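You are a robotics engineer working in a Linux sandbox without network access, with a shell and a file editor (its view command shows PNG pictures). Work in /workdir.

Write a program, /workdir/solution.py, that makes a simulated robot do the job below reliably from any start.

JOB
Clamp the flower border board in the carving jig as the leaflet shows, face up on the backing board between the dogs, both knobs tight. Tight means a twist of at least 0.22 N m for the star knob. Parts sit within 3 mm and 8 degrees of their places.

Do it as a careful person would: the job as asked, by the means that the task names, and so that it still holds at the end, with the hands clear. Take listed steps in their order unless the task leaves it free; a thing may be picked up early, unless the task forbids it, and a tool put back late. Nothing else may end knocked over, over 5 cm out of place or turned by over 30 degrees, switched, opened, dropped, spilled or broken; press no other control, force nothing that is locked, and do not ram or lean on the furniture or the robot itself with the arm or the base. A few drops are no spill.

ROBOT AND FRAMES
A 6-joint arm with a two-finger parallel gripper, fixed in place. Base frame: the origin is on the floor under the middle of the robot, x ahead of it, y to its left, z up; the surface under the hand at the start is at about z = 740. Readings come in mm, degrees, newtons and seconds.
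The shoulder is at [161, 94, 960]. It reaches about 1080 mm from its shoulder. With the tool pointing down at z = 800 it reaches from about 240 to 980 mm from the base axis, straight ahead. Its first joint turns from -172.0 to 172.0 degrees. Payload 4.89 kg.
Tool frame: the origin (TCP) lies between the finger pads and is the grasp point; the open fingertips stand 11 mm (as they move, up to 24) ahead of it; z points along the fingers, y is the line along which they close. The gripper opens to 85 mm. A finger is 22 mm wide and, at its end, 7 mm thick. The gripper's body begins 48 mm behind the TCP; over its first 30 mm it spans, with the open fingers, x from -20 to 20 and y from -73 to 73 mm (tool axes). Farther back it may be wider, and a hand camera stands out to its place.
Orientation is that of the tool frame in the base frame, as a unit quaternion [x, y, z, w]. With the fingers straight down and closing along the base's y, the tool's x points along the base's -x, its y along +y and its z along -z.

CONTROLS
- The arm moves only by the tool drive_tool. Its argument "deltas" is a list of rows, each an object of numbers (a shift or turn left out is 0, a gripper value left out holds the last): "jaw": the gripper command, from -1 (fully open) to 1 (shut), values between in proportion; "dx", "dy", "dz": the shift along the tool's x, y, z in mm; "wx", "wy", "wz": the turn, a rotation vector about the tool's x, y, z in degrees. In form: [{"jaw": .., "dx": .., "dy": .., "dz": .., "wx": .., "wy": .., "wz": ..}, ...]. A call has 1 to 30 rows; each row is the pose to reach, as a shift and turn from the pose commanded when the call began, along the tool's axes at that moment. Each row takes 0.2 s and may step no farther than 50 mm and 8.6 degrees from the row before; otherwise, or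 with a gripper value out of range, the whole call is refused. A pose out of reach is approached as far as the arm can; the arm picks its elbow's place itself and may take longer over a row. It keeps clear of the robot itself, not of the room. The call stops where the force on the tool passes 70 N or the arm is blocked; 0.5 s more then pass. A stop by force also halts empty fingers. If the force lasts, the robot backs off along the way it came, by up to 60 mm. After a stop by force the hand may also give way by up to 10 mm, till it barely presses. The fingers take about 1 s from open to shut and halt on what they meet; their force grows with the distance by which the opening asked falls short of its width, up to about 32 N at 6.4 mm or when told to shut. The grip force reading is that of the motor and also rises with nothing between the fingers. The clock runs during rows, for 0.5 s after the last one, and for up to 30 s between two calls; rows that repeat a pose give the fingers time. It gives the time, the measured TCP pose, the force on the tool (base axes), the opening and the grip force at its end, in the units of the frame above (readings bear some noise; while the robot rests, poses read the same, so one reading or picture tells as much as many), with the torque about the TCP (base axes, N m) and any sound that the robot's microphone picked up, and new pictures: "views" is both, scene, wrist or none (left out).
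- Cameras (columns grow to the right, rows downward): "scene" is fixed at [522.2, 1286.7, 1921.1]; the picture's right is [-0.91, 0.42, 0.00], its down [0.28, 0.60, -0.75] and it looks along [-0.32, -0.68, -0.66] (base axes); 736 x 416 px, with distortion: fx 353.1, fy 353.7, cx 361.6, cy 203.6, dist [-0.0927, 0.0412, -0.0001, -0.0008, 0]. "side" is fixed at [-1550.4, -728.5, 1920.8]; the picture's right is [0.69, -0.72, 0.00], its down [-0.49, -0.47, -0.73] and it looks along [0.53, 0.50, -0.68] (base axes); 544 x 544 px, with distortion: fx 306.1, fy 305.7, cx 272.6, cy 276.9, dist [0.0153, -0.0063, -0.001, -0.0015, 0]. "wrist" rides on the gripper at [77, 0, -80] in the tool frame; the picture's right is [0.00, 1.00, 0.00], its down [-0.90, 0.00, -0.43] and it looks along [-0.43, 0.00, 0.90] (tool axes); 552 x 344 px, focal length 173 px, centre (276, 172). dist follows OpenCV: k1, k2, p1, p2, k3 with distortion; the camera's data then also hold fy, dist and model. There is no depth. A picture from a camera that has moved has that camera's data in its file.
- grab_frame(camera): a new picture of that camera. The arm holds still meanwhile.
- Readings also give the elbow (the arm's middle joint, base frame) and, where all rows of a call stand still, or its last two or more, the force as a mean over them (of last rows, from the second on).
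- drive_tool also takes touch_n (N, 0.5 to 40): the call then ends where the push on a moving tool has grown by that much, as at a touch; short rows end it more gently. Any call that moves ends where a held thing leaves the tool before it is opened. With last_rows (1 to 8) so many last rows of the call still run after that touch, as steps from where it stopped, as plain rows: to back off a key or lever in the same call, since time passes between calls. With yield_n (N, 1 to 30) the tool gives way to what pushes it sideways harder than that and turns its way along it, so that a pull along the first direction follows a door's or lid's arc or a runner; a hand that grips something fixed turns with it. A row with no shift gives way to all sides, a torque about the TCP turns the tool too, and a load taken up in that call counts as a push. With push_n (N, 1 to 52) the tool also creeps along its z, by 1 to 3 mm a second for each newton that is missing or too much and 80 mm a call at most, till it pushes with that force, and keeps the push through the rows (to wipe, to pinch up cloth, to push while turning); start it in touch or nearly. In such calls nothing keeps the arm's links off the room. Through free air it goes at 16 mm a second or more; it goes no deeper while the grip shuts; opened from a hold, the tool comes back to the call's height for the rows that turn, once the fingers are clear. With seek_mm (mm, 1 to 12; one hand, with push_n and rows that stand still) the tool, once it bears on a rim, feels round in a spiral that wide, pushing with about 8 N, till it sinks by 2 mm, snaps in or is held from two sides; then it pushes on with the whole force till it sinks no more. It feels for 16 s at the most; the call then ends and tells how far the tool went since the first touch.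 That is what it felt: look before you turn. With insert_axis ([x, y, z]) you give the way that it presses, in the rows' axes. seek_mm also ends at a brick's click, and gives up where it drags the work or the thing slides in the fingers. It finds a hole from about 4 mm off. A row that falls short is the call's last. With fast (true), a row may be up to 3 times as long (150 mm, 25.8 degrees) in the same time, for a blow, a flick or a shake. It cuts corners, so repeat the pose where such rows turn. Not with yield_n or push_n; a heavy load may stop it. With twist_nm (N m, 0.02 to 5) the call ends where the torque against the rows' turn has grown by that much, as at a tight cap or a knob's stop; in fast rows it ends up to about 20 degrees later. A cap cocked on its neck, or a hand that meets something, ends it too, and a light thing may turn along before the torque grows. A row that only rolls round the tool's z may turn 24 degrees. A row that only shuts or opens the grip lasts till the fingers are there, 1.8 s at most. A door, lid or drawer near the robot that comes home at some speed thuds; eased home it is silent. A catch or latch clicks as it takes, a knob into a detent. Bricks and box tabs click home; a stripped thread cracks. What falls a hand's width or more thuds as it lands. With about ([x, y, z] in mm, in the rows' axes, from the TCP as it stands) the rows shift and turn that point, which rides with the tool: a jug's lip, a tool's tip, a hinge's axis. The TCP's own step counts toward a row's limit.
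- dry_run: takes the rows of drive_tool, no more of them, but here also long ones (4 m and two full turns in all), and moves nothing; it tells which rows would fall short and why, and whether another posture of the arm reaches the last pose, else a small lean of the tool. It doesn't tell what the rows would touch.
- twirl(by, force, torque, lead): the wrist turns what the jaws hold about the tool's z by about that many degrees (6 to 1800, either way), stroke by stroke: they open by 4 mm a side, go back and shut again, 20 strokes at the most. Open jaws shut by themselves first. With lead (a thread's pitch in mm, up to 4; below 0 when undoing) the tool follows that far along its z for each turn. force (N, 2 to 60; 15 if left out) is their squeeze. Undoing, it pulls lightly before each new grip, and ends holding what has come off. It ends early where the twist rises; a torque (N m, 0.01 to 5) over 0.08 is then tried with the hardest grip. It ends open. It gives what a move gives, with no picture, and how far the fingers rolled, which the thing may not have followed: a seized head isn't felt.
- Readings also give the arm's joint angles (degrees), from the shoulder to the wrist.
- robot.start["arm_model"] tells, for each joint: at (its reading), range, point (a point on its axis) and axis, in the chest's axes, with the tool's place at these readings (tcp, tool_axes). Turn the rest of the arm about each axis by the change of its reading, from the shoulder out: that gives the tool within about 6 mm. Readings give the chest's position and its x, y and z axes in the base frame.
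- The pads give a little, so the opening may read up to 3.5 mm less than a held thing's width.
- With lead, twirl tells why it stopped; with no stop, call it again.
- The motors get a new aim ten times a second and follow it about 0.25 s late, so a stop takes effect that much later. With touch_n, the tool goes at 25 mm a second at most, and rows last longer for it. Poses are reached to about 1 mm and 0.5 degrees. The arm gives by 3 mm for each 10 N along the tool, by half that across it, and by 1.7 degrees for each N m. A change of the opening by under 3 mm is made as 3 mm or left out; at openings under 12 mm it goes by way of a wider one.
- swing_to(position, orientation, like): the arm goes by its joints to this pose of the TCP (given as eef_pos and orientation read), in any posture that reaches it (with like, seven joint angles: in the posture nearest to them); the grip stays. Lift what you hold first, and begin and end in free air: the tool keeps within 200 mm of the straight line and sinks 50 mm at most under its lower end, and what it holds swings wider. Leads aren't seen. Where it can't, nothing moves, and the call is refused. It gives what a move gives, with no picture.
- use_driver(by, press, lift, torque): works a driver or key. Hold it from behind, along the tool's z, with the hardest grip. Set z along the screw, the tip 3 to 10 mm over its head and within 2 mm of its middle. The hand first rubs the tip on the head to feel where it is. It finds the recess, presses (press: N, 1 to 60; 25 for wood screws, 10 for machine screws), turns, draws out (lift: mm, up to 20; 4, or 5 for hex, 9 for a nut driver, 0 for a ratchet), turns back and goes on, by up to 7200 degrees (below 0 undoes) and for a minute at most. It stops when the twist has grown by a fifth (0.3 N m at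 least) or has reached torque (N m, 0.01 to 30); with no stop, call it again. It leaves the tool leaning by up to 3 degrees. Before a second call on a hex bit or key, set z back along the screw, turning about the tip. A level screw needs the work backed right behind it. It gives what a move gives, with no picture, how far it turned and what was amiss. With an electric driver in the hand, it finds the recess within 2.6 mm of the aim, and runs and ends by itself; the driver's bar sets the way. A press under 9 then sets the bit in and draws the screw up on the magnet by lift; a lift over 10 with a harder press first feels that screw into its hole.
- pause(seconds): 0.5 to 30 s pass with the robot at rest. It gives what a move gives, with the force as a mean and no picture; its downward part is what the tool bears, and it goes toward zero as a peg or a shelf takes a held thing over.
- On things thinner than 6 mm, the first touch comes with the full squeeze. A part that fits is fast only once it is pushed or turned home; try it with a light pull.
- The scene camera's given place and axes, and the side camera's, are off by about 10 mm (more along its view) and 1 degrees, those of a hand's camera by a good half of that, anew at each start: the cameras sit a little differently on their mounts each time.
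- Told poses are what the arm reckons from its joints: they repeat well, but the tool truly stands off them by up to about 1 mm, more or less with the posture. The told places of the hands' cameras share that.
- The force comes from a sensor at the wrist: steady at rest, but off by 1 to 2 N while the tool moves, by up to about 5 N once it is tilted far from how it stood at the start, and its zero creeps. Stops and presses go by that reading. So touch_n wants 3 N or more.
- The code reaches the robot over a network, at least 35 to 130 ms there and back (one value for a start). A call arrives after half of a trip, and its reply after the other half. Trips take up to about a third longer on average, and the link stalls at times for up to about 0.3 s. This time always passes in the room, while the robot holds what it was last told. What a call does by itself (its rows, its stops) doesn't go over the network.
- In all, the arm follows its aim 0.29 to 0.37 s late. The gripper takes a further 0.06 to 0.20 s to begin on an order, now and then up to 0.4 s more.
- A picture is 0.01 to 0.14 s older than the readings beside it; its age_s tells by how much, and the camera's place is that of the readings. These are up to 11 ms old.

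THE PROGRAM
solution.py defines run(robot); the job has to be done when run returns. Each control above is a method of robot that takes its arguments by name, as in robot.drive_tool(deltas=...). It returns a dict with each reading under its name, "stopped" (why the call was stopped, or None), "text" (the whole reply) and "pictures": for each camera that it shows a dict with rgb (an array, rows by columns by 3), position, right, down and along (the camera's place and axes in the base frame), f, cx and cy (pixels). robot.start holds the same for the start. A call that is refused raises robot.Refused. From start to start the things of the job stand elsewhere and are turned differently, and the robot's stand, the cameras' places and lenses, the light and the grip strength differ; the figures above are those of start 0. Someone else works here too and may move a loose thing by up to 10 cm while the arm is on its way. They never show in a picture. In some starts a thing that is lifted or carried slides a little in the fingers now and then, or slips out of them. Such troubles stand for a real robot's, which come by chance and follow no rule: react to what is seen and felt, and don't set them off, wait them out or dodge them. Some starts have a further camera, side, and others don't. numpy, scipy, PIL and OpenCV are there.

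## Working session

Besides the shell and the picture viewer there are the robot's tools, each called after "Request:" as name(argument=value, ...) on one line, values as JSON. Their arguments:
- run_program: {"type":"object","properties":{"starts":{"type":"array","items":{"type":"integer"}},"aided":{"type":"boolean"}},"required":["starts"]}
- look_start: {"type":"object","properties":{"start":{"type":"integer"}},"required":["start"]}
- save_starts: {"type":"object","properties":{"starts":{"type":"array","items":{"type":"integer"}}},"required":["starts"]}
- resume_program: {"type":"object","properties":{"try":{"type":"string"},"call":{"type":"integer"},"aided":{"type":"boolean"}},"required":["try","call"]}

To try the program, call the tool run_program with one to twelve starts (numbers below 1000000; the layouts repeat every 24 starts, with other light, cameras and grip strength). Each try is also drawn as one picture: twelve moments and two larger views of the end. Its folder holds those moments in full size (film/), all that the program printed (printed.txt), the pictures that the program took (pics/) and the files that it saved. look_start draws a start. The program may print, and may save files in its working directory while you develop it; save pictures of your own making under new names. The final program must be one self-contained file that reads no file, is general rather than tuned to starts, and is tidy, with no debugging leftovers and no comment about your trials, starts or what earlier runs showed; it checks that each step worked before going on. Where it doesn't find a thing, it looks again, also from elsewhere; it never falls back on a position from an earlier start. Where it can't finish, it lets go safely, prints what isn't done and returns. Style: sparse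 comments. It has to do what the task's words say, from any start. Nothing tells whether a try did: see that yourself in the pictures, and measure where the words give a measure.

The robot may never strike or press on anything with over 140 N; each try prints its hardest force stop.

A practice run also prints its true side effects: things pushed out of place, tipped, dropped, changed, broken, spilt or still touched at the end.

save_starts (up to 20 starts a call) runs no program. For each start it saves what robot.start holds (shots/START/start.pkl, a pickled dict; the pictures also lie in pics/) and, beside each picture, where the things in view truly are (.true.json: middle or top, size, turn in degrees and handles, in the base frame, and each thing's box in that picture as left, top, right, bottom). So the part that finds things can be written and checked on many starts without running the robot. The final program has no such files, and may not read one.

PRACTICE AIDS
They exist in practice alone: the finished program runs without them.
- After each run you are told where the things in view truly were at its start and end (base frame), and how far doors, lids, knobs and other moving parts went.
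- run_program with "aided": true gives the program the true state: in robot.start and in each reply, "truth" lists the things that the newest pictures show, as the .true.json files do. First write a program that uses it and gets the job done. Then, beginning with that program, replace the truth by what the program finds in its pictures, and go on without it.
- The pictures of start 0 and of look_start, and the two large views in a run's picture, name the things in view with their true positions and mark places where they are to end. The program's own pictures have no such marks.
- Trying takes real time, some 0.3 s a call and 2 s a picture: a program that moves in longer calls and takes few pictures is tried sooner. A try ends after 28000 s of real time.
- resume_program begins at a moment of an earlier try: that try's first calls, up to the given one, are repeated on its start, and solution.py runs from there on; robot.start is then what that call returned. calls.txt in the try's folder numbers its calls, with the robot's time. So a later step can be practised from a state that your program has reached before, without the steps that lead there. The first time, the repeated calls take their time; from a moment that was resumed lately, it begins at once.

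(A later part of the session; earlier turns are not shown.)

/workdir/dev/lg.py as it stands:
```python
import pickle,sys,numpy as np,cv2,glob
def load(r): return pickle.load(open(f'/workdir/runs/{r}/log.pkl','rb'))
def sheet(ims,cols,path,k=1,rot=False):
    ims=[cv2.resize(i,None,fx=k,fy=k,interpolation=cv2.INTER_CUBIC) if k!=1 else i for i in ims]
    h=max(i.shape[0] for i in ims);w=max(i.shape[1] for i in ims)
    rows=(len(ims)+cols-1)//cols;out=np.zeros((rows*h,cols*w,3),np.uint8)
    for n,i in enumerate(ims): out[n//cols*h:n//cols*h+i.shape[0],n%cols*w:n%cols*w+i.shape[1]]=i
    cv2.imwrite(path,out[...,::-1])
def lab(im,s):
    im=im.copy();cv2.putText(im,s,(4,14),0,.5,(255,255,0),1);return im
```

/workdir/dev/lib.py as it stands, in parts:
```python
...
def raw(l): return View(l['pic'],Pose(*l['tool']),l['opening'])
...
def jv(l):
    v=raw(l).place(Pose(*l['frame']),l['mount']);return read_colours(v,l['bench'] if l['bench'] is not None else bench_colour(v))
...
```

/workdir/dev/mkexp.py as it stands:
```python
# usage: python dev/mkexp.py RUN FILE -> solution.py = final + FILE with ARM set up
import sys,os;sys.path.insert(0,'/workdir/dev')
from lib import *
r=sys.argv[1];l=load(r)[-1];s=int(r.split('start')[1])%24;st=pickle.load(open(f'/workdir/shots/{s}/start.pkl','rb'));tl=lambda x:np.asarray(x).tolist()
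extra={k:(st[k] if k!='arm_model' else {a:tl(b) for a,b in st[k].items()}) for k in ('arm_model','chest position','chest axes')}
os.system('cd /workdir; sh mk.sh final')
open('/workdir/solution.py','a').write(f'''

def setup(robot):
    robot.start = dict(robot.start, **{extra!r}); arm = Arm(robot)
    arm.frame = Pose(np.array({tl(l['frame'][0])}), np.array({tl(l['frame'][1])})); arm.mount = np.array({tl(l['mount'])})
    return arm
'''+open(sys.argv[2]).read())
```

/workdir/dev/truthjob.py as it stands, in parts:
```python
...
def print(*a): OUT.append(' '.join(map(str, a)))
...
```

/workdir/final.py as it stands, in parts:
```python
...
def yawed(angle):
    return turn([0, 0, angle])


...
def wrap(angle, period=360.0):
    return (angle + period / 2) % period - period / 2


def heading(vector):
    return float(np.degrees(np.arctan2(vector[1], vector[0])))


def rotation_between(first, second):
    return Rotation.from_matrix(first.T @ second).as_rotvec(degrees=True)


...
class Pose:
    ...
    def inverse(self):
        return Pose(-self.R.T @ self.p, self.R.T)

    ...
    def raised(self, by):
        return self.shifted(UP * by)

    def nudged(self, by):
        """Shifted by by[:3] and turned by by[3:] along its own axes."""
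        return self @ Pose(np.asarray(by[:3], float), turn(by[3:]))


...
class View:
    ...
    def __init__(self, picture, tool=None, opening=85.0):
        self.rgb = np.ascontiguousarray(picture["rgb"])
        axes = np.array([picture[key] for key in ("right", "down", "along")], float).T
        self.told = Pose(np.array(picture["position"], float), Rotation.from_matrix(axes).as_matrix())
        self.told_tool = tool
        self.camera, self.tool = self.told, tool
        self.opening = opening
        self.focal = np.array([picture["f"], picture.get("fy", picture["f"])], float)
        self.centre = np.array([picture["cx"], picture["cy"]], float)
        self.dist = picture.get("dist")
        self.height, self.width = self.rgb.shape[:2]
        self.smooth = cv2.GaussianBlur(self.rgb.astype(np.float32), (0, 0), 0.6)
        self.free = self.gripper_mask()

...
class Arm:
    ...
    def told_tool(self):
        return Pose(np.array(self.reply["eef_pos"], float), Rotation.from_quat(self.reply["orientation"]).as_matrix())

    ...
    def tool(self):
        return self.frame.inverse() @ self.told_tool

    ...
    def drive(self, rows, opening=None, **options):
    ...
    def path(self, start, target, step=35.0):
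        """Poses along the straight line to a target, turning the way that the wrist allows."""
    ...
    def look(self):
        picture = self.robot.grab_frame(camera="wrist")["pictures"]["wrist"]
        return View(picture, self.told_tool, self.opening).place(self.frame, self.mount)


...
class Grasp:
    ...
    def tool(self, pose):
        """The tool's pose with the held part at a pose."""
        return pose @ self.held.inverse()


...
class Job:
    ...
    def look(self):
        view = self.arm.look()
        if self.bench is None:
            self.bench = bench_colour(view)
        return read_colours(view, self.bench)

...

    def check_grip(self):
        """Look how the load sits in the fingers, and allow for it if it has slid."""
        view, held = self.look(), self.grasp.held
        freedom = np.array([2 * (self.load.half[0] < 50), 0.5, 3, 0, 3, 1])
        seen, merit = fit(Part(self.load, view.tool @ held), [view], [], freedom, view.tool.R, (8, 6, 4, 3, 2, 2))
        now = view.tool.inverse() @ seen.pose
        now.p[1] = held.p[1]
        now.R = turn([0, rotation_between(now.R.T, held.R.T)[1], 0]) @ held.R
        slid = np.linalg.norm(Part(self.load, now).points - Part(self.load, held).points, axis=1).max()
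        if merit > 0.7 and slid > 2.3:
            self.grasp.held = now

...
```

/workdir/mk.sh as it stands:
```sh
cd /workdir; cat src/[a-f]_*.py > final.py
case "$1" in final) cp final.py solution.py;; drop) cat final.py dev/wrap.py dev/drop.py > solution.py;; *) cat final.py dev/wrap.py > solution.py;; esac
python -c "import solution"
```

Request:
resume_program(try="023_start5", call=244)

```text
start 5: the program ran to its end; ended at 620 s after 90 calls; force stops 0; side effects: jg backing is still touched; picture: runs/033_start5/film.png
truly, at the start (base frame, mm): pale backing board middle [692.0, 8.0, 748.0], turned -129.0 degrees; flower border board middle [511.0, -202.0, 750.0], turned -141.0 degrees; bench dog middle [835.0, 11.0, 771.0], turned 45.0 degrees; bench dog middle [873.0, -28.0, 771.0], turned 45.0 degrees; bench dog middle [911.0, -66.0, 771.0], turned 45.0 degrees; bench dog middle [950.0, -104.0, 771.0], turned 45.0 degrees; clamp bar middle [692.0, -534.0, 748.0], turned 61.0 degrees; clamp bar middle [460.0, -385.0, 748.0], turned 118.0 degrees; star knob middle [685.0, -400.0, 751.0], turned 15.0 degrees; star knob middle [607.0, -385.0, 751.0], turned 22.0 degrees
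truly, at the end (base frame, mm): pale backing board middle [731.0, -194.0, 855.0], turned -135.0 degrees; flower border board middle [511.0, -202.0, 750.0], turned -141.0 degrees; bench dog middle [748.0, -119.0, 771.0], turned 45.0 degrees; bench dog middle [656.0, -211.0, 771.0], turned 47.0 degrees; bench dog middle [806.0, -177.0, 771.0], turned 45.0 degrees; clamp bar middle [692.0, -534.0, 748.0], turned 61.0 degrees; clamp bar middle [460.0, -385.0, 748.0], turned 118.0 degrees; star knob middle [607.0, -385.0, 751.0], turned 22.0 degrees; carving jig leaflet middle [969.0, -420.0, 873.0], turned -145.0 degrees
1 [0.5 0.4] [0.6 0.5] [0.2 0.2] 0.15
1 [ 1.  -0.2] [ 0.3 -0.2] [0.  0.5] 0.41
1 [ 0.1 -0.4] [ 0.1 -0.4] [0.  0.2] -0.10
1 [-1.9  0.5] [-0.9  0.3] [-1.4  0.2] 0.15
1 [0.3 0.2] [0.5 0.3] [0.5 0.2] 0.26
1 [-0.4  0.3] [ 0.1 -0.1] [-0.   0.2] 0.51
1 [0.4 0.2] [0.  0.1] [0.3 0.2] 0.30
1 [1.  0.5] [1.2 0.8] [0.4 0.3] 0.05
1 [-0.8 -0.9] [-0.6 -0.8] [-0.2 -0.9] -0.21
0 [-0.1 -0.5] [-0.2 -0.2] [-0.1 -0.3] 0.15
0 [-1.   0.2] [ 0.1 -0.3] [ 0.3 -0.5] 0.41
0 [0.1 0. ] [0.1 0. ] [-0.  -0.1] 0.15
0 [-0.8 -0. ] [ 0.5 -0. ] [-0.4 -0.4] -0.10
0 [-0.4 -0. ] [-0.4 -0. ] [0.5 0.2] -0.21
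0 [1.2 0.5] [0.2 0.5] [-0.7  0. ] 0.26
0 [-0.7 -0. ] [-0.6  0.3] [ 0.7 -0.5] 0.15
0 [ 0.5 -0.2] [0.4 0.2] [-0.6 -0.3] 0.30
0 [0.3 0.2] [-0.   0.3] [ 0.5 -0. ] 0.05
```

```bash
cd /workdir && cat > /tmp/a.py <<'E'
import sys;sys.path.insert(0,'dev')
from lib import *
np.set_printoptions(precision=3)
for r in ('032_start0','032_start21','032_start5','032_start9','016_start19','016_start10','020_start20'):
    L=load(r);X=[];Q=[]
    for l in L:
        v=raw(l);X.append(v.told_tool.inverse()(v.told.p));Q.append(v.told_tool.R.T@v.told.R)
    X=np.array(X);M=Rotation.from_matrix(Q).mean();E=(Rotation.from_matrix(Q)*M.inv()).as_rotvec(degrees=True)
    print(r,X.mean(0),M.as_matrix()[:,2],M.as_matrix()[:,0],'%.2f'%np.degrees(np.arcsin(M.as_matrix()[0,2])),E.std(0))
print(repr(L[3]['pic']['right']),repr(L[3]['pic']['position']))
L=load('032_start5')
for l in L:
    if l['tag']=='check_grip':
        v=jv(l);R=Pose(*l['frame']).R.T@v.told.R;print('%.2f/%.2f'%(wrap(heading(R[:,0]),30),wrap(heading(v.tool.R[:,1]),30)),end='  ')
E
python /tmp/a.py; cat start0/pics/000_wrist.json
```

```text
032_start0 [ 76.958  -0.355 -79.613] [-0.43  -0.     0.903] [-0.001  1.    -0.   ] -25.49 [0.043 0.049 0.046]
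032_start21 [ 76.944  -0.429 -79.626] [-0.43   0.     0.903] [-0.001  1.    -0.   ] -25.48 [0.041 0.054 0.042]
032_start5 [ 77.115  -0.252 -79.692] [-0.43  -0.001  0.903] [0.001 1.    0.001] -25.46 [0.065 0.071 0.042]
032_start9 [ 77.209   0.277 -79.579] [-0.431  0.     0.902] [-0.  1. -0.] -25.53 [0.046 0.054 0.046]
016_start19 [ 76.626  -0.112 -79.633] [-0.43  -0.     0.903] [0.001 1.    0.001] -25.46 [0.062 0.062 0.045]
016_start10 [ 76.646  -0.211 -79.621] [-0.43   0.001  0.903] [ 0.     1.    -0.001] -25.45 [0.081 0.094 0.047]
020_start20 [ 77.06   -0.323 -79.64 ] [-0.43  -0.001  0.903] [-0.001  1.     0.   ] -25.47 [0.056 0.052 0.04 ]
array([-0.91 , -0.414, -0.002]) array([ 725.8, -229.4,  970.3])
0.14/0.11  -0.05/-0.15  -0.06/-0.15  0.00/-0.05  -0.14/-0.20  0.11/0.06  0.14/0.06  0.20/0.16  -0.16/-0.23  0.28/0.21  {"position": [332.6, -180.0, 1144.0], "right": [0.0022, 1.0, -0.0005], "down": [0.9034, -0.0018, 0.4287], "along": [0.4287, -0.0014, -0.9034], "f": 172.9, "cx": 276.0, "cy": 172.0, "age_s": 0.03}
```

```bash
cd /workdir && cat > /tmp/a.py <<'E'
import sys;sys.path.insert(0,'dev')
from lib import *
for r in ('032_start0','032_start21','032_start5','023_start5','032_start9','016_start19','016_start10','020_start20','016_start2','016_start1'):
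    L=load(r);A=[];b=[];t=[]
    for l in L:
        v=raw(l);A.append(np.c_[v.told_tool.R,np.eye(3)[:,:2]]);b.append(v.told.p-v.told_tool.p);t.append(l['t'])
    x=np.linalg.lstsq(np.concatenate(A),np.concatenate(b),rcond=None)[0];res=(np.concatenate(b)-np.concatenate(A)@x).reshape(-1,3)
    print(r,x,res.std(0),'lag1 %.2f'%np.corrcoef(res[1:,0],res[:-1,0])[0,1])
E
python /tmp/a.py
```

```text
032_start0 [ 76.92   0.02 -79.61  -0.43  -0.34] [0.2  0.18 0.22] lag1 -0.41
032_start21 [ 76.9    0.   -79.63  -0.53  -0.37] [0.18 0.19 0.15] lag1 -0.00
032_start5 [ 76.96  -0.   -79.7   -0.41   0.  ] [0.19 0.14 0.19] lag1 -0.09
023_start5 [ 76.88   0.01 -79.72  -0.43   0.01] [0.19 0.18 0.16] lag1 0.05
032_start9 [ 76.94   0.03 -79.59  -0.04   0.49] [0.16 0.17 0.18] lag1 0.23
016_start19 [ 76.93  -0.02 -79.62   0.51  -0.19] [0.16 0.17 0.17] lag1 0.25
016_start10 [ 76.91  -0.01 -79.61  -0.41  -0.36] [0.14 0.16 0.18] lag1 -0.10
020_start20 [ 76.88  -0.   -79.66  -0.57  -0.07] [0.19 0.17 0.17] lag1 -0.04
016_start2 [ 76.88  -0.07 -79.65   0.23   0.48] [0.16 0.15 0.15] lag1 -0.05
016_start1 [ 76.93  -0.05 -79.62   0.56   0.1 ] [0.15 0.17 0.14] lag1 0.11
```

```bash
cd /workdir && cat > /tmp/x.py <<'E'
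def run(robot):
    arm = setup(robot); a = np.radians(25.48)
    SEAT = Pose(np.array([76.9, 0, -79.64]), np.array([[0, 1, 0], [-np.cos(a), 0, -np.sin(a)], [-np.sin(a), 0, np.cos(a)]]).T)
    def cam(): return arm.frame.inverse() @ arm.look().told @ SEAT.inverse()
    cmd = cam(); out = []
    def rows(ps, tag, **k):
        nonlocal cmd
        arm.drive([np.r_[cmd.inverse()(p.p), rotation_between(cmd.R, p.R)] for p in ps], **k); cmd = ps[-1]; c = cam()
        out.append(tag + ' ' + ' '.join('%.2f' % v for v in c.p - cmd.p) + ' | ' + ' '.join('%.2f' % v for v in Rotation.from_matrix(c.R @ cmd.R.T).as_rotvec(degrees=True)))
    base = cmd; rng = np.random.default_rng(1)
    for k in range(5): rows([cmd.nudged([0, 0, 0, 0, 0, 0.15])] * 2, 'r+.15')
    for k in range(5): rows([cmd.nudged([0, 0, 0, 0, 0, -0.15])] * 2, 'r-.15')
    for k in range(7):
        far = Pose(np.r_[rng.uniform(-200, 100), 160, 104], yawed(rng.uniform(-20, 20)) @ base.R)
        rows(arm.path(cmd, far) + [far], 'far'); out.pop()
        rows(arm.path(cmd, base) + [base], 'back')
        rows(arm.path(cmd, base.raised(-45), 5) + [base.raised(-45)], '  down', touch_n=6)
        rows(arm.path(cmd, base), 'up'); out.pop()
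    print('\n'.join(out))
E
python dev/mkexp.py 023_start5 /tmp/x.py
```

```text
(no output)
```

Request:
resume_program(try="023_start5", call=244)

```text
start 5: the program ran to its end; ended at 521 s after 77 calls; force stops 0; side effects: jg backing is still touched; picture: runs/034_start5/film.png
truly, at the start (base frame, mm): pale backing board middle [692.0, 8.0, 748.0], turned -129.0 degrees; flower border board middle [511.0, -202.0, 750.0], turned -141.0 degrees; bench dog middle [835.0, 11.0, 771.0], turned 45.0 degrees; bench dog middle [873.0, -28.0, 771.0], turned 45.0 degrees; bench dog middle [911.0, -66.0, 771.0], turned 45.0 degrees; bench dog middle [950.0, -104.0, 771.0], turned 45.0 degrees; clamp bar middle [692.0, -534.0, 748.0], turned 61.0 degrees; clamp bar middle [460.0, -385.0, 748.0], turned 118.0 degrees; star knob middle [685.0, -400.0, 751.0], turned 15.0 degrees; star knob middle [607.0, -385.0, 751.0], turned 22.0 degrees
truly, at the end (base frame, mm): pale backing board middle [730.0, -193.0, 857.0], turned -135.0 degrees; flower border board middle [511.0, -202.0, 750.0], turned -141.0 degrees; bench dog middle [748.0, -119.0, 771.0], turned 45.0 degrees; bench dog middle [656.0, -211.0, 771.0], turned 47.0 degrees; bench dog middle [806.0, -177.0, 771.0], turned 45.0 degrees; clamp bar middle [692.0, -534.0, 748.0], turned 61.0 degrees; clamp bar middle [460.0, -385.0, 748.0], turned 118.0 degrees; star knob middle [607.0, -385.0, 751.0], turned 22.0 degrees; carving jig leaflet middle [969.0, -420.0, 873.0], turned -145.0 degrees
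r+.15 0.08 0.20 0.19 | 0.02 -0.01 -0.35
r+.15 0.08 0.20 0.19 | 0.02 -0.01 -0.20
r+.15 0.08 0.20 0.19 | 0.02 -0.01 -0.05
r+.15 0.23 0.17 -0.41 | 0.01 -0.01 -0.41
r+.15 0.21 0.16 0.41 | 0.01 0.01 -0.26
r-.15 0.21 0.16 0.31 | 0.01 0.01 -0.41
r-.15 0.21 0.16 0.31 | 0.01 0.01 -0.56
r-.15 0.13 0.26 0.21 | 0.01 0.01 -0.20
r-.15 0.21 0.20 0.30 | 0.01 0.00 -0.35
r-.15 0.21 0.20 0.30 | 0.02 0.00 -0.50
back 0.44 0.35 0.03 | 0.15 0.24 -0.48
  down 0.35 0.41 0.55 | 0.17 0.26 -0.45
back 0.32 0.40 0.38 | 0.37 0.28 -0.13
  down 0.58 0.69 0.90 | 0.38 0.30 -0.12
back 0.02 0.95 0.56 | 0.27 0.34 -0.48
  down 0.20 1.04 0.49 | 0.26 0.37 -0.50
back -0.28 0.10 0.53 | 0.35 0.10 -0.24
  down 0.02 0.23 0.82 | 0.36 0.09 -0.23
back 0.04 0.75 0.46 | -0.02 -0.03 -0.36
  down 0.32 1.07 0.36 | 0.01 -0.03 -0.36
back 0.39 0.52 0.50 | 0.33 0.07 -0.20
  down 0.15 0.38 0.86 | 0.35 0.04 -0.18
back 0.23 0.36 0.26 | 0.28 0.19 -0.35
  down 0.16 0.77 0.96 | 0.29 0.19 -0.38
```

```bash
cd /workdir && ls && cat mk.sh && wc -l src/*.py && cat src/a_head.py src/b_view.py src/c_arm.py
```

```text
dev
final.py
mk.sh
pics
runs
shots
solution.py
src
src_bak1
src_bak2
start0
v
cd /workdir; cat src/[a-f]_*.py > final.py
case "$1" in final) cp final.py solution.py;; drop) cat final.py dev/wrap.py dev/drop.py > solution.py;; *) cat final.py dev/wrap.py > solution.py;; esac
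python -c "import solution"
   99 src/a_head.py
  217 src/b_view.py
  161 src/c_arm.py
  178 src/d_model.py
  223 src/e_see.py
  473 src/f_job.py
 1351 total
"""Clamp the flower border board in the carving jig.

Lengths are in mm and angles in degrees. The jig frame has its origin on top of the plate, in
its middle, with x towards the dog rack and y towards the bench's front edge.
"""
import itertools
from collections import Counter
from dataclasses import dataclass
from functools import lru_cache

import cv2
import numpy as np
from scipy.ndimage import map_coordinates
from scipy.optimize import least_squares
from scipy.spatial.transform import Rotation

BENCH_HEIGHT = 740.0
BENCH = -26.0
PLATE = (160.0, 85.5)
HOLES = np.array([[x, y, 0.0] for x in (-65, 65) for y in (-69.6, -41, 41, 69.6)])
HOLE_RADIUS = 7.5
STUD_X, STUD_TOP = 118.0, 67.0
RACK_X, RACK_Y = 218.0, -10.0
LEAFLET = (210.0, 80.0, 165.0)
PITCH = 1.25
SEATED = 63.0
TIGHT, FIRM = 0.24, 0.36

DOWN = np.diag([-1.0, 1.0, -1.0])
UP = np.array([0.0, 0.0, 1.0])


class Trouble(Exception):
    """The job cannot go on."""


def turn(vector):
    return Rotation.from_rotvec(vector, degrees=True).as_matrix()


def yawed(angle):
    return turn([0, 0, angle])


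def hand_axes(yaw, tilt=0.0):
    """Tool axes with the camera facing along yaw; a positive tilt lowers the camera."""
    return yawed(yaw) @ DOWN @ turn([0, -tilt, 0])


def wrap(angle, period=360.0):
    return (angle + period / 2) % period - period / 2


def heading(vector):
    return float(np.degrees(np.arctan2(vector[1], vector[0])))


def rotation_between(first, second):
    return Rotation.from_matrix(first.T @ second).as_rotvec(degrees=True)


def corners(x0, x1, y0, y1, z0, z1):
    return np.array(list(itertools.product((x0, x1), (y0, y1), (z0, z1))), float)


def fingertip(opening):
    """How far the fingertips stand ahead of the TCP."""
    return 11 + 0.925 * (np.sqrt(57.15 ** 2 - (opening / 2 - 4.9) ** 2) - 43.04)


@dataclass
class Pose:
    p: np.ndarray
    R: np.ndarray

    def __call__(self, points):
        return np.asarray(points, float) @ self.R.T + self.p

    def __matmul__(self, other):
        return Pose(self(other.p), self.R @ other.R)

    def inverse(self):
        return Pose(-self.R.T @ self.p, self.R.T)

    def shifted(self, by):
        return Pose(self.p + by, self.R)

    def raised(self, by):
        return self.shifted(UP * by)

    def nudged(self, by):
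        """Shifted by by[:3] and turned by by[3:] along its own axes."""
        return self @ Pose(np.asarray(by[:3], float), turn(by[3:]))


def flat_pose(x, y, z, yaw=0.0):
    return Pose(np.array([x, y, z], float), yawed(yaw))


# ---------------------------------------------------------------- pictures

class View:
    """A picture with its camera's pose in the frame that is worked in."""

    def __init__(self, picture, tool=None, opening=85.0):
        self.rgb = np.ascontiguousarray(picture["rgb"])
        axes = np.array([picture[key] for key in ("right", "down", "along")], float).T
        self.told = Pose(np.array(picture["position"], float), Rotation.from_matrix(axes).as_matrix())
        self.told_tool = tool
        self.camera, self.tool = self.told, tool
        self.opening = opening
        self.focal = np.array([picture["f"], picture.get("fy", picture["f"])], float)
        self.centre = np.array([picture["cx"], picture["cy"]], float)
        self.dist = picture.get("dist")
        self.height, self.width = self.rgb.shape[:2]
        self.smooth = cv2.GaussianBlur(self.rgb.astype(np.float32), (0, 0), 0.6)
        self.free = self.gripper_mask()

    def place(self, frame, mount):
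        """Refer the view to a frame, with the camera's error on its mount taken out."""
        self.camera = frame.inverse() @ self.told.nudged(mount)
        self.tool = frame.inverse() @ self.told_tool
        self.free = self.gripper_mask()
        return self

    def project(self, points, camera=None):
        local = (camera or self.camera).inverse()(points)
        xy = local[..., :2] / np.maximum(local[..., 2:], 1e-3)
        if self.dist is not None:
            r2 = np.minimum((xy ** 2).sum(-1, keepdims=True), 2.5)
            xy = xy * (1 + self.dist[0] * r2 + self.dist[1] * r2 ** 2)
        return xy * self.focal + self.centre

    def on_plane(self, pixels, z, camera=None):
        camera = camera or self.camera
        xy = (np.asarray(pixels, float) - self.centre) / self.focal
        rays = np.concatenate([xy, np.ones_like(xy[..., :1])], -1) @ camera.R.T
        return camera.p + rays * ((z - camera.p[2]) / np.minimum(rays[..., 2], -1e-6))[..., None]

    def gripper_mask(self):
        free = np.ones((self.height, self.width), np.uint8)
        if self.tool is None:
            return free
        half, tip = self.opening / 2, fingertip(self.opening)
        slack = 6.0 if self.camera is self.told else 0.7
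        shapes = [corners(-20, 20, -45, 45, -70, -56)]
        for side in ([1, 1, 1], [1, -1, 1]):
            shapes += [corners(-11, 11, half - slack, half + 7.5 + slack, tip - 40, tip + slack) * side,
                       corners(-8, 8, half, half + 14 + slack, tip - 45, tip - 12 + slack) * side,
                       np.r_[corners(-15, 15, half, half + 34, tip - 62, tip - 42 + slack),
                             corners(-20, 20, 14, 78, -95, -70)] * side]
        for shape in shapes:
            outline = cv2.convexHull(np.round(self.project(self.tool(shape))).astype(np.int32))
            cv2.fillConvexPoly(free, outline, 0)
        free[int(self.project(self.tool([0, 0, -62]))[1]):] = 0
        return cv2.erode(free, np.ones((3, 3), np.uint8))

    def sees(self, pixels):
        u, v = np.moveaxis(np.round(pixels).astype(int), -1, 0)
        inside = (u > 0) & (v > 0) & (u < self.width - 1) & (v < self.height - 1)
        return inside & (self.free[np.where(inside, v, 0), np.where(inside, u, 0)] > 0)

    def sample(self, image, pixels):
        where = np.clip(pixels, -9, 9999).astype(np.float32)
        flat = cv2.remap(image, where.reshape(where.shape[0], -1, 2), None, cv2.INTER_LINEAR)
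        return flat.reshape(pixels.shape[:-1] + image.shape[2:])


def shades(rgb):
    """Colours as log red/green, log green/blue and log brightness."""
    rgb = np.asarray(rgb, np.float32) + 3
    return np.log(np.stack([rgb[..., 0] / rgb[..., 1], rgb[..., 1] / rgb[..., 2], rgb.mean(-1)], -1))


def grid(xs, ys, z):
    x, y = np.meshgrid(xs, ys)
    return np.stack([x, y, np.full_like(x, z, float)], -1)


# ---------------------------------------------------------------- finding the jig

def jig_template(yaw, step):
    span = np.arange(-35, 36) * step
    x, y, _ = np.moveaxis(grid(span, span, 0) @ yawed(yaw), -1, 0)
    plate = (abs(x) < PLATE[0]) & (abs(y) < PLATE[1])
    used = (abs(x) < PLATE[0] + 22) & (abs(y) < PLATE[1] + 28)
    heel = (abs(abs(x) - 146) < 20) & (abs(y) < 26)
    hole = (abs(abs(x) - 65) < 8) & (abs(abs(y) - 55) < 22) & (abs(abs(y) - 55) > 7)
    return [np.float32(part) for part in (plate, plate & ~heel, plate & ~heel & ~hole, used)]


def jig_guesses(view, step=6):
    """Likely (score, frame) pairs for the jig, from a picture of any camera."""
    z = BENCH_HEIGHT - BENCH
    span = np.arange(-1200, 1201, step)
    places = grid(span, span, z)
    pixels = view.project(places)
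    seen = view.sees(pixels).astype(np.float32)
    layers = np.moveaxis(view.sample(shades(view.smooth), pixels) - np.float32([0, 0.3, 4.5]), -1, 0) * seen
    best, best_yaw = np.zeros(seen.shape), np.zeros(seen.shape)
    for yaw in range(0, 180, 6):
        *patterns, used = jig_template(yaw, step)

        def gather(image, weights):
            return cv2.filter2D(image, -1, weights * used, borderType=cv2.BORDER_CONSTANT)

        count = np.maximum(gather(seen, 1), 1)
        score = np.clip(count / used.sum() / 0.7, 0, 1) * (np.linalg.norm(places[..., :2], axis=2) < 1050)
        for layer, pattern in zip(layers, patterns):
            mean, share = gather(layer, 1) / count, gather(seen, pattern) / count
            spread = np.maximum(gather(layer * layer, 1) / count - mean ** 2, 0.003)
            common = gather(layer, pattern) / count - mean * share
            score *= np.cbrt(np.clip(common / np.sqrt(spread * np.maximum(share - share ** 2, 0.15)), 0, 1))
        best_yaw[score > best] = yaw
        best = np.maximum(best, score)
    guesses = []
    for _ in range(3):
        row, column = np.unravel_index(best.argmax(), best.shape)
        frame = flat_pose(span[column], span[row], z, best_yaw[row, column])
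        if frame.inverse()([0, 0, 0])[1] < 0:
            frame = frame.nudged([0, 0, 0, 0, 0, 180])
        guesses.append((float(best[row, column]), frame))
        cv2.circle(best, (int(column), int(row)), 120 // step, 0, -1)
    return guesses


def ranked_guesses(views):
    """Frames where the jig may be, those first that several pictures agree on."""
    guesses = [guess for view in views for guess in jig_guesses(view) if guess[0] > 0.3]

    def merit(guess):
        return guess[0] + sum(score ** 2 for score, frame in guesses if np.linalg.norm(frame.p - guess[1].p) < 90)

    frames = []
    for _, frame in sorted(guesses, key=merit, reverse=True):
        if all(np.linalg.norm(frame.p - other.p) > 90 for other in frames):
            frames.append(frame)
    return frames


def dark_spots(view):
    """Places on the plate's plane where the picture shows something like a dog hole."""
    red = view.smooth[..., 0]
    around = cv2.medianBlur(view.rgb[..., 0].copy(), 41)
    count, _, stats, middles = cv2.connectedComponentsWithStats((red < 0.6 * around).astype(np.uint8))
    spots = []
    for (_, _, wide, high, area), middle in zip(stats[1:count], middles[1:count]):
        if area > 12 and area > 0.5 * wide * high and view.sees(middle):
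            spot, right, below = view.on_plane(middle + np.array([[0, 0], [1, 0], [0, 1]]), 0)
            if 90 < area * np.linalg.norm(np.cross(right - spot, below - spot)) < 300:
                spots.append(spot)
    return np.reshape(spots, (-1, 3))


def match_holes(view):
    """Where the dog holes seem to be in the view's frame, by their pattern at whatever scale, or None."""
    spots = dark_spots(view)
    best, found = (5, 0), None
    for a, b in itertools.permutations(spots, 2):
        scale, yaw = np.linalg.norm(b - a) / 130, heading(b - a)
        if abs(scale - 1) < 0.2 and abs(yaw) < 40:
            for row in range(4):
                holes = a + scale * (HOLES - HOLES[row]) @ yawed(yaw).T
                gaps = np.linalg.norm(holes[:, None] - spots, axis=2).min(1)
                merit = ((gaps < 6).sum(), -np.minimum(gaps, 6).sum())
                if merit > best:
                    best, found = merit, holes
    return found


def hole_rims(view):
    """(hole, pixels on its rim) for each hole that shows clearly."""
    angles = np.linspace(0, 2 * np.pi, 24, endpoint=False)
    ring = np.c_[np.cos(angles), np.sin(angles), 0 * angles]
    steps = np.arange(-3, 3.01, 0.25)
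    holes = match_holes(view)
    rims = []
    for spot in dark_spots(view):
        gaps = np.linalg.norm((HOLES if holes is None else holes) - spot, axis=1)
        rim = view.project(spot + HOLE_RADIUS * ring)
        along = np.roll(rim, -1, 0) - np.roll(rim, 1, 0)
        normal = along[:, ::-1] * [1, -1] / np.linalg.norm(along, axis=1, keepdims=True)
        normal *= np.sign(((rim - rim.mean(0)) * normal).sum())
        if gaps.min() > 6 or not view.sees(rim + 3 * normal).all():
            continue
        lines = rim[:, None] + normal[:, None] * steps[:, None]
        slope = np.gradient(map_coordinates(view.smooth[..., 0], lines.T[::-1], order=3).T, axis=1)
        peak = slope.max(1, keepdims=True)
        if peak.min() > max(0.3 * np.median(peak), 1.0):
            weight = np.maximum(slope - 0.6 * peak, 0)
            rims.append((HOLES[gaps.argmin()], rim + normal * (weight @ steps / weight.sum(1))[:, None]))
    return rims


def circle_centre(points):
    return np.linalg.lstsq(np.c_[2 * points, np.ones(len(points))], (points ** 2).sum(1), rcond=None)[0][:2]


def calibrate(sightings, frame, mount):
    """Fit the jig's frame and the camera's error on its mount to (view, rims) pairs."""
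    def unpack(x):
        return frame.nudged([*x[:3], 0, 0, x[3]]), x[4:10]

    def misfit(x):
        jig, error = unpack(x)
        parts = [0.25 * error / [4, 4, 8, 0.5, 0.5, 0.5], [0.25 * (jig.p[2] - BENCH_HEIGHT + BENCH) / 0.5]]
        for view, rims in sightings:
            camera = jig.inverse() @ view.told.nudged(error)
            for hole, rim in rims:
                parts.append(circle_centre((view.on_plane(rim, 0, camera) - hole)[:, :2]))
        return np.concatenate(parts)

    fit = least_squares(misfit, np.r_[np.zeros(4), mount], loss="soft_l1", f_scale=0.5)
    return *unpack(fit.x), float(np.sqrt(np.mean(fit.fun[7:] ** 2)))


# ---------------------------------------------------------------- the arm

ROW_KEYS = ("dx", "dy", "dz", "wx", "wy", "wz")


class Kinematics:
    JOINTS = [0, 1, 3, 4, 5, 6]

    def __init__(self, start):
        model = start["arm_model"]
        self.at, self.limits, self.points, self.axes = (
            np.array(model[key], float)[self.JOINTS] for key in ("at", "range", "point", "axis"))
        self.axes /= np.linalg.norm(self.axes, axis=1, keepdims=True)
        self.chest = Pose(np.array(start["chest position"], float), np.array(start["chest axes"], float).T)
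        self.tool = Pose(np.array(model["tcp"], float), Rotation.from_matrix(np.array(model["tool_axes"]).T).as_matrix())

    def forward(self, angles):
        pose, points, axes = self.chest, [], []
        for R, point, axis in zip(turn(self.axes * (angles - self.at)[:, None]), self.points, self.axes):
            points.append(pose(point))
            axes.append(pose.R @ axis)
            pose = pose @ Pose(point - R @ point, R)
        return pose @ self.tool, np.array(points), np.array(axes)

    def solve(self, target):
        """Joint angles for a tool pose in the start's posture, or None if it is not well in reach."""
        angles = self.at.copy()
        swing = wrap(heading(target.p) - heading(self.chest(self.tool.p)))
        angles[[0, 5]] += swing, swing - wrap(heading(target.R[:, 1]) - heading(self.tool.R[:, 1]))
        for _ in range(25):
            pose, points, axes = self.forward(angles)
            error = np.r_[(target.p - pose.p) / 300, Rotation.from_matrix(target.R @ pose.R.T).as_rotvec()]
            if abs(error).max() < 1e-3:
                angles[5] = wrap(angles[5])
                inside = (angles > self.limits[:, 0] + 6) & (angles < self.limits[:, 1] - 6)
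                return angles if inside.all() and angles[2] > 30 and 25 < angles[4] < 155 else None
            jacobian = np.c_[np.cross(axes, pose.p - points) / 300, axes].T
            step = np.degrees(np.linalg.solve(jacobian.T @ jacobian + 1e-4 * np.eye(6), jacobian.T @ error))
            angles += step * min(1, 25 / abs(step).max())
            angles[2] = max(angles[2], 10)
        return None


class Arm:
    """Moves the tool, given in the jig frame, and keeps the last readings."""

    def __init__(self, robot):
        self.robot = robot
        self.reply = robot.start
        self.kinematics = Kinematics(robot.start)
        self.frame = flat_pose(0, 0, 0)
        self.mount = np.zeros(6)
        self.lag = np.zeros(3)

    @property
    def told_tool(self):
        return Pose(np.array(self.reply["eef_pos"], float), Rotation.from_quat(self.reply["orientation"]).as_matrix())

    @property
    def tool(self):
        return self.frame.inverse() @ self.told_tool

    @property
    def aim(self):
        """The commanded pose, which rows count from. The tool stops a little off it."""
        return self.frame.inverse() @ self.told_tool.shifted(self.lag)

    @property
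    def opening(self):
        return float(self.reply["gripper_width"])

    @property
    def angles(self):
        return np.array(self.reply["joint angles"], float)[Kinematics.JOINTS]

    def solve(self, pose):
        return self.kinematics.solve(self.frame @ pose)

    def wrist_points(self, pose):
        """Points in the forearm and the wrist with the tool at a pose, or None if it is out of reach."""
        angles = self.solve(pose)
        if angles is None:
            return None
        joints = np.r_[self.frame.inverse()(self.kinematics.forward(angles)[1][2:5]), pose([[0, 0, -242]])]
        return np.linspace(joints[:-1], joints[1:], 5).reshape(-1, 3)

    def drive(self, rows, opening=None, **options):
        deltas = [dict(zip(ROW_KEYS, map(float, row))) for row in rows]
        if opening is not None:
            deltas = [dict(row, jaw=float(np.clip(1 - opening / 42.5, -1, 1))) for row in deltas]
        aim = self.frame @ self.aim.nudged(rows[-1])
        self.reply = self.robot.drive_tool(deltas=deltas, **options)
        lag = aim.p - self.told_tool.p
        self.lag = 0.78 * lag * (not self.reply["stopped"] and "push_n" not in options and np.linalg.norm(lag) < 3)
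        return self.reply["stopped"]

    def path(self, start, target, step=35.0):
        """Poses along the straight line to a target, turning the way that the wrist allows."""
        spin = wrap(heading(target.R[:, 1]) - heading(start.R[:, 1]))
        first, last = self.solve(start), self.solve(target)
        if last is not None:
            change = last - (self.angles if first is None else first)
            spin += 360 * round((change[0] - change[5] - spin) / 360)
        lean = rotation_between(start.R, yawed(-spin) @ target.R)
        count = np.ceil(max(np.linalg.norm(target.p - start.p) / step, (abs(spin) + np.linalg.norm(lean)) / 7.5, 1))
        return [Pose(start.p + (target.p - start.p) * share, yawed(spin * share) @ start.R @ turn(lean * share))
                for share in np.arange(1, count + 1) / count]

    def move(self, target, step=35.0, opening=None, **options):
        """Go straight to a pose. Returns whether the tool got there without a stop."""
        for _ in range(6):
            start = self.aim
            poses = self.path(start, target, step)
            stretch = poses[:22]
            rows = [np.r_[start.inverse()(pose.p), rotation_between(start.R, pose.R)] for pose in stretch]
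            if self.drive(rows + rows[-1:], opening, **options) or np.linalg.norm(self.tool.p - stretch[-1].p) > 10:
                return False
            if len(stretch) == len(poses):
                return True
        return False

    def feel_in(self):
        """Press lightly downwards and feel round for the hole or the stud."""
        self.drive([np.zeros(6)] * 3, push_n=10, seek_mm=4, insert_axis=(self.tool.R.T @ -UP).tolist())

    def twirl(self):
        """Run a knob down its thread. Returns whether the twist rose."""
        self.reply = self.robot.twirl(by=1800, force=20, torque=0.25, lead=PITCH)
        return bool(self.reply["stopped"])

    def twist(self, readings):
        """Mean torque about the vertical, positive against a clockwise turn."""
        return float(np.mean([self.pause()["ft_torque"][2] for _ in range(readings)]))

    def wring(self):
        """Turn a knob on till it is firm or the fingers ride up its lobes. Returns the twist that it took."""
        if self.angles[5] > 90:
            self.move(self.tool.nudged([0, 0, 0, 0, 0, -120]))
        twists, idle = [0.0, 0.0], self.twist(3)
        self.set_jaws(0)
        narrowest = self.opening
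        for _ in range(16):
            self.drive([[0, 0, 0, 0, 0, 4]] * 2)
            twists.append(self.twist(8) - idle)
            narrowest = min(narrowest, self.opening)
            if np.mean(twists[-3:]) > FIRM or self.opening > narrowest + 2:
                break
        return float(np.convolve(twists, np.ones(3) / 3).max())

    def set_jaws(self, opening):
        return self.drive([np.zeros(6)], opening)

    def pause(self, seconds=0.5):
        self.reply = self.robot.pause(seconds=seconds)
        return self.reply

    def look(self):
        picture = self.robot.grab_frame(camera="wrist")["pictures"]["wrist"]
        return View(picture, self.told_tool, self.opening).place(self.frame, self.mount)
```

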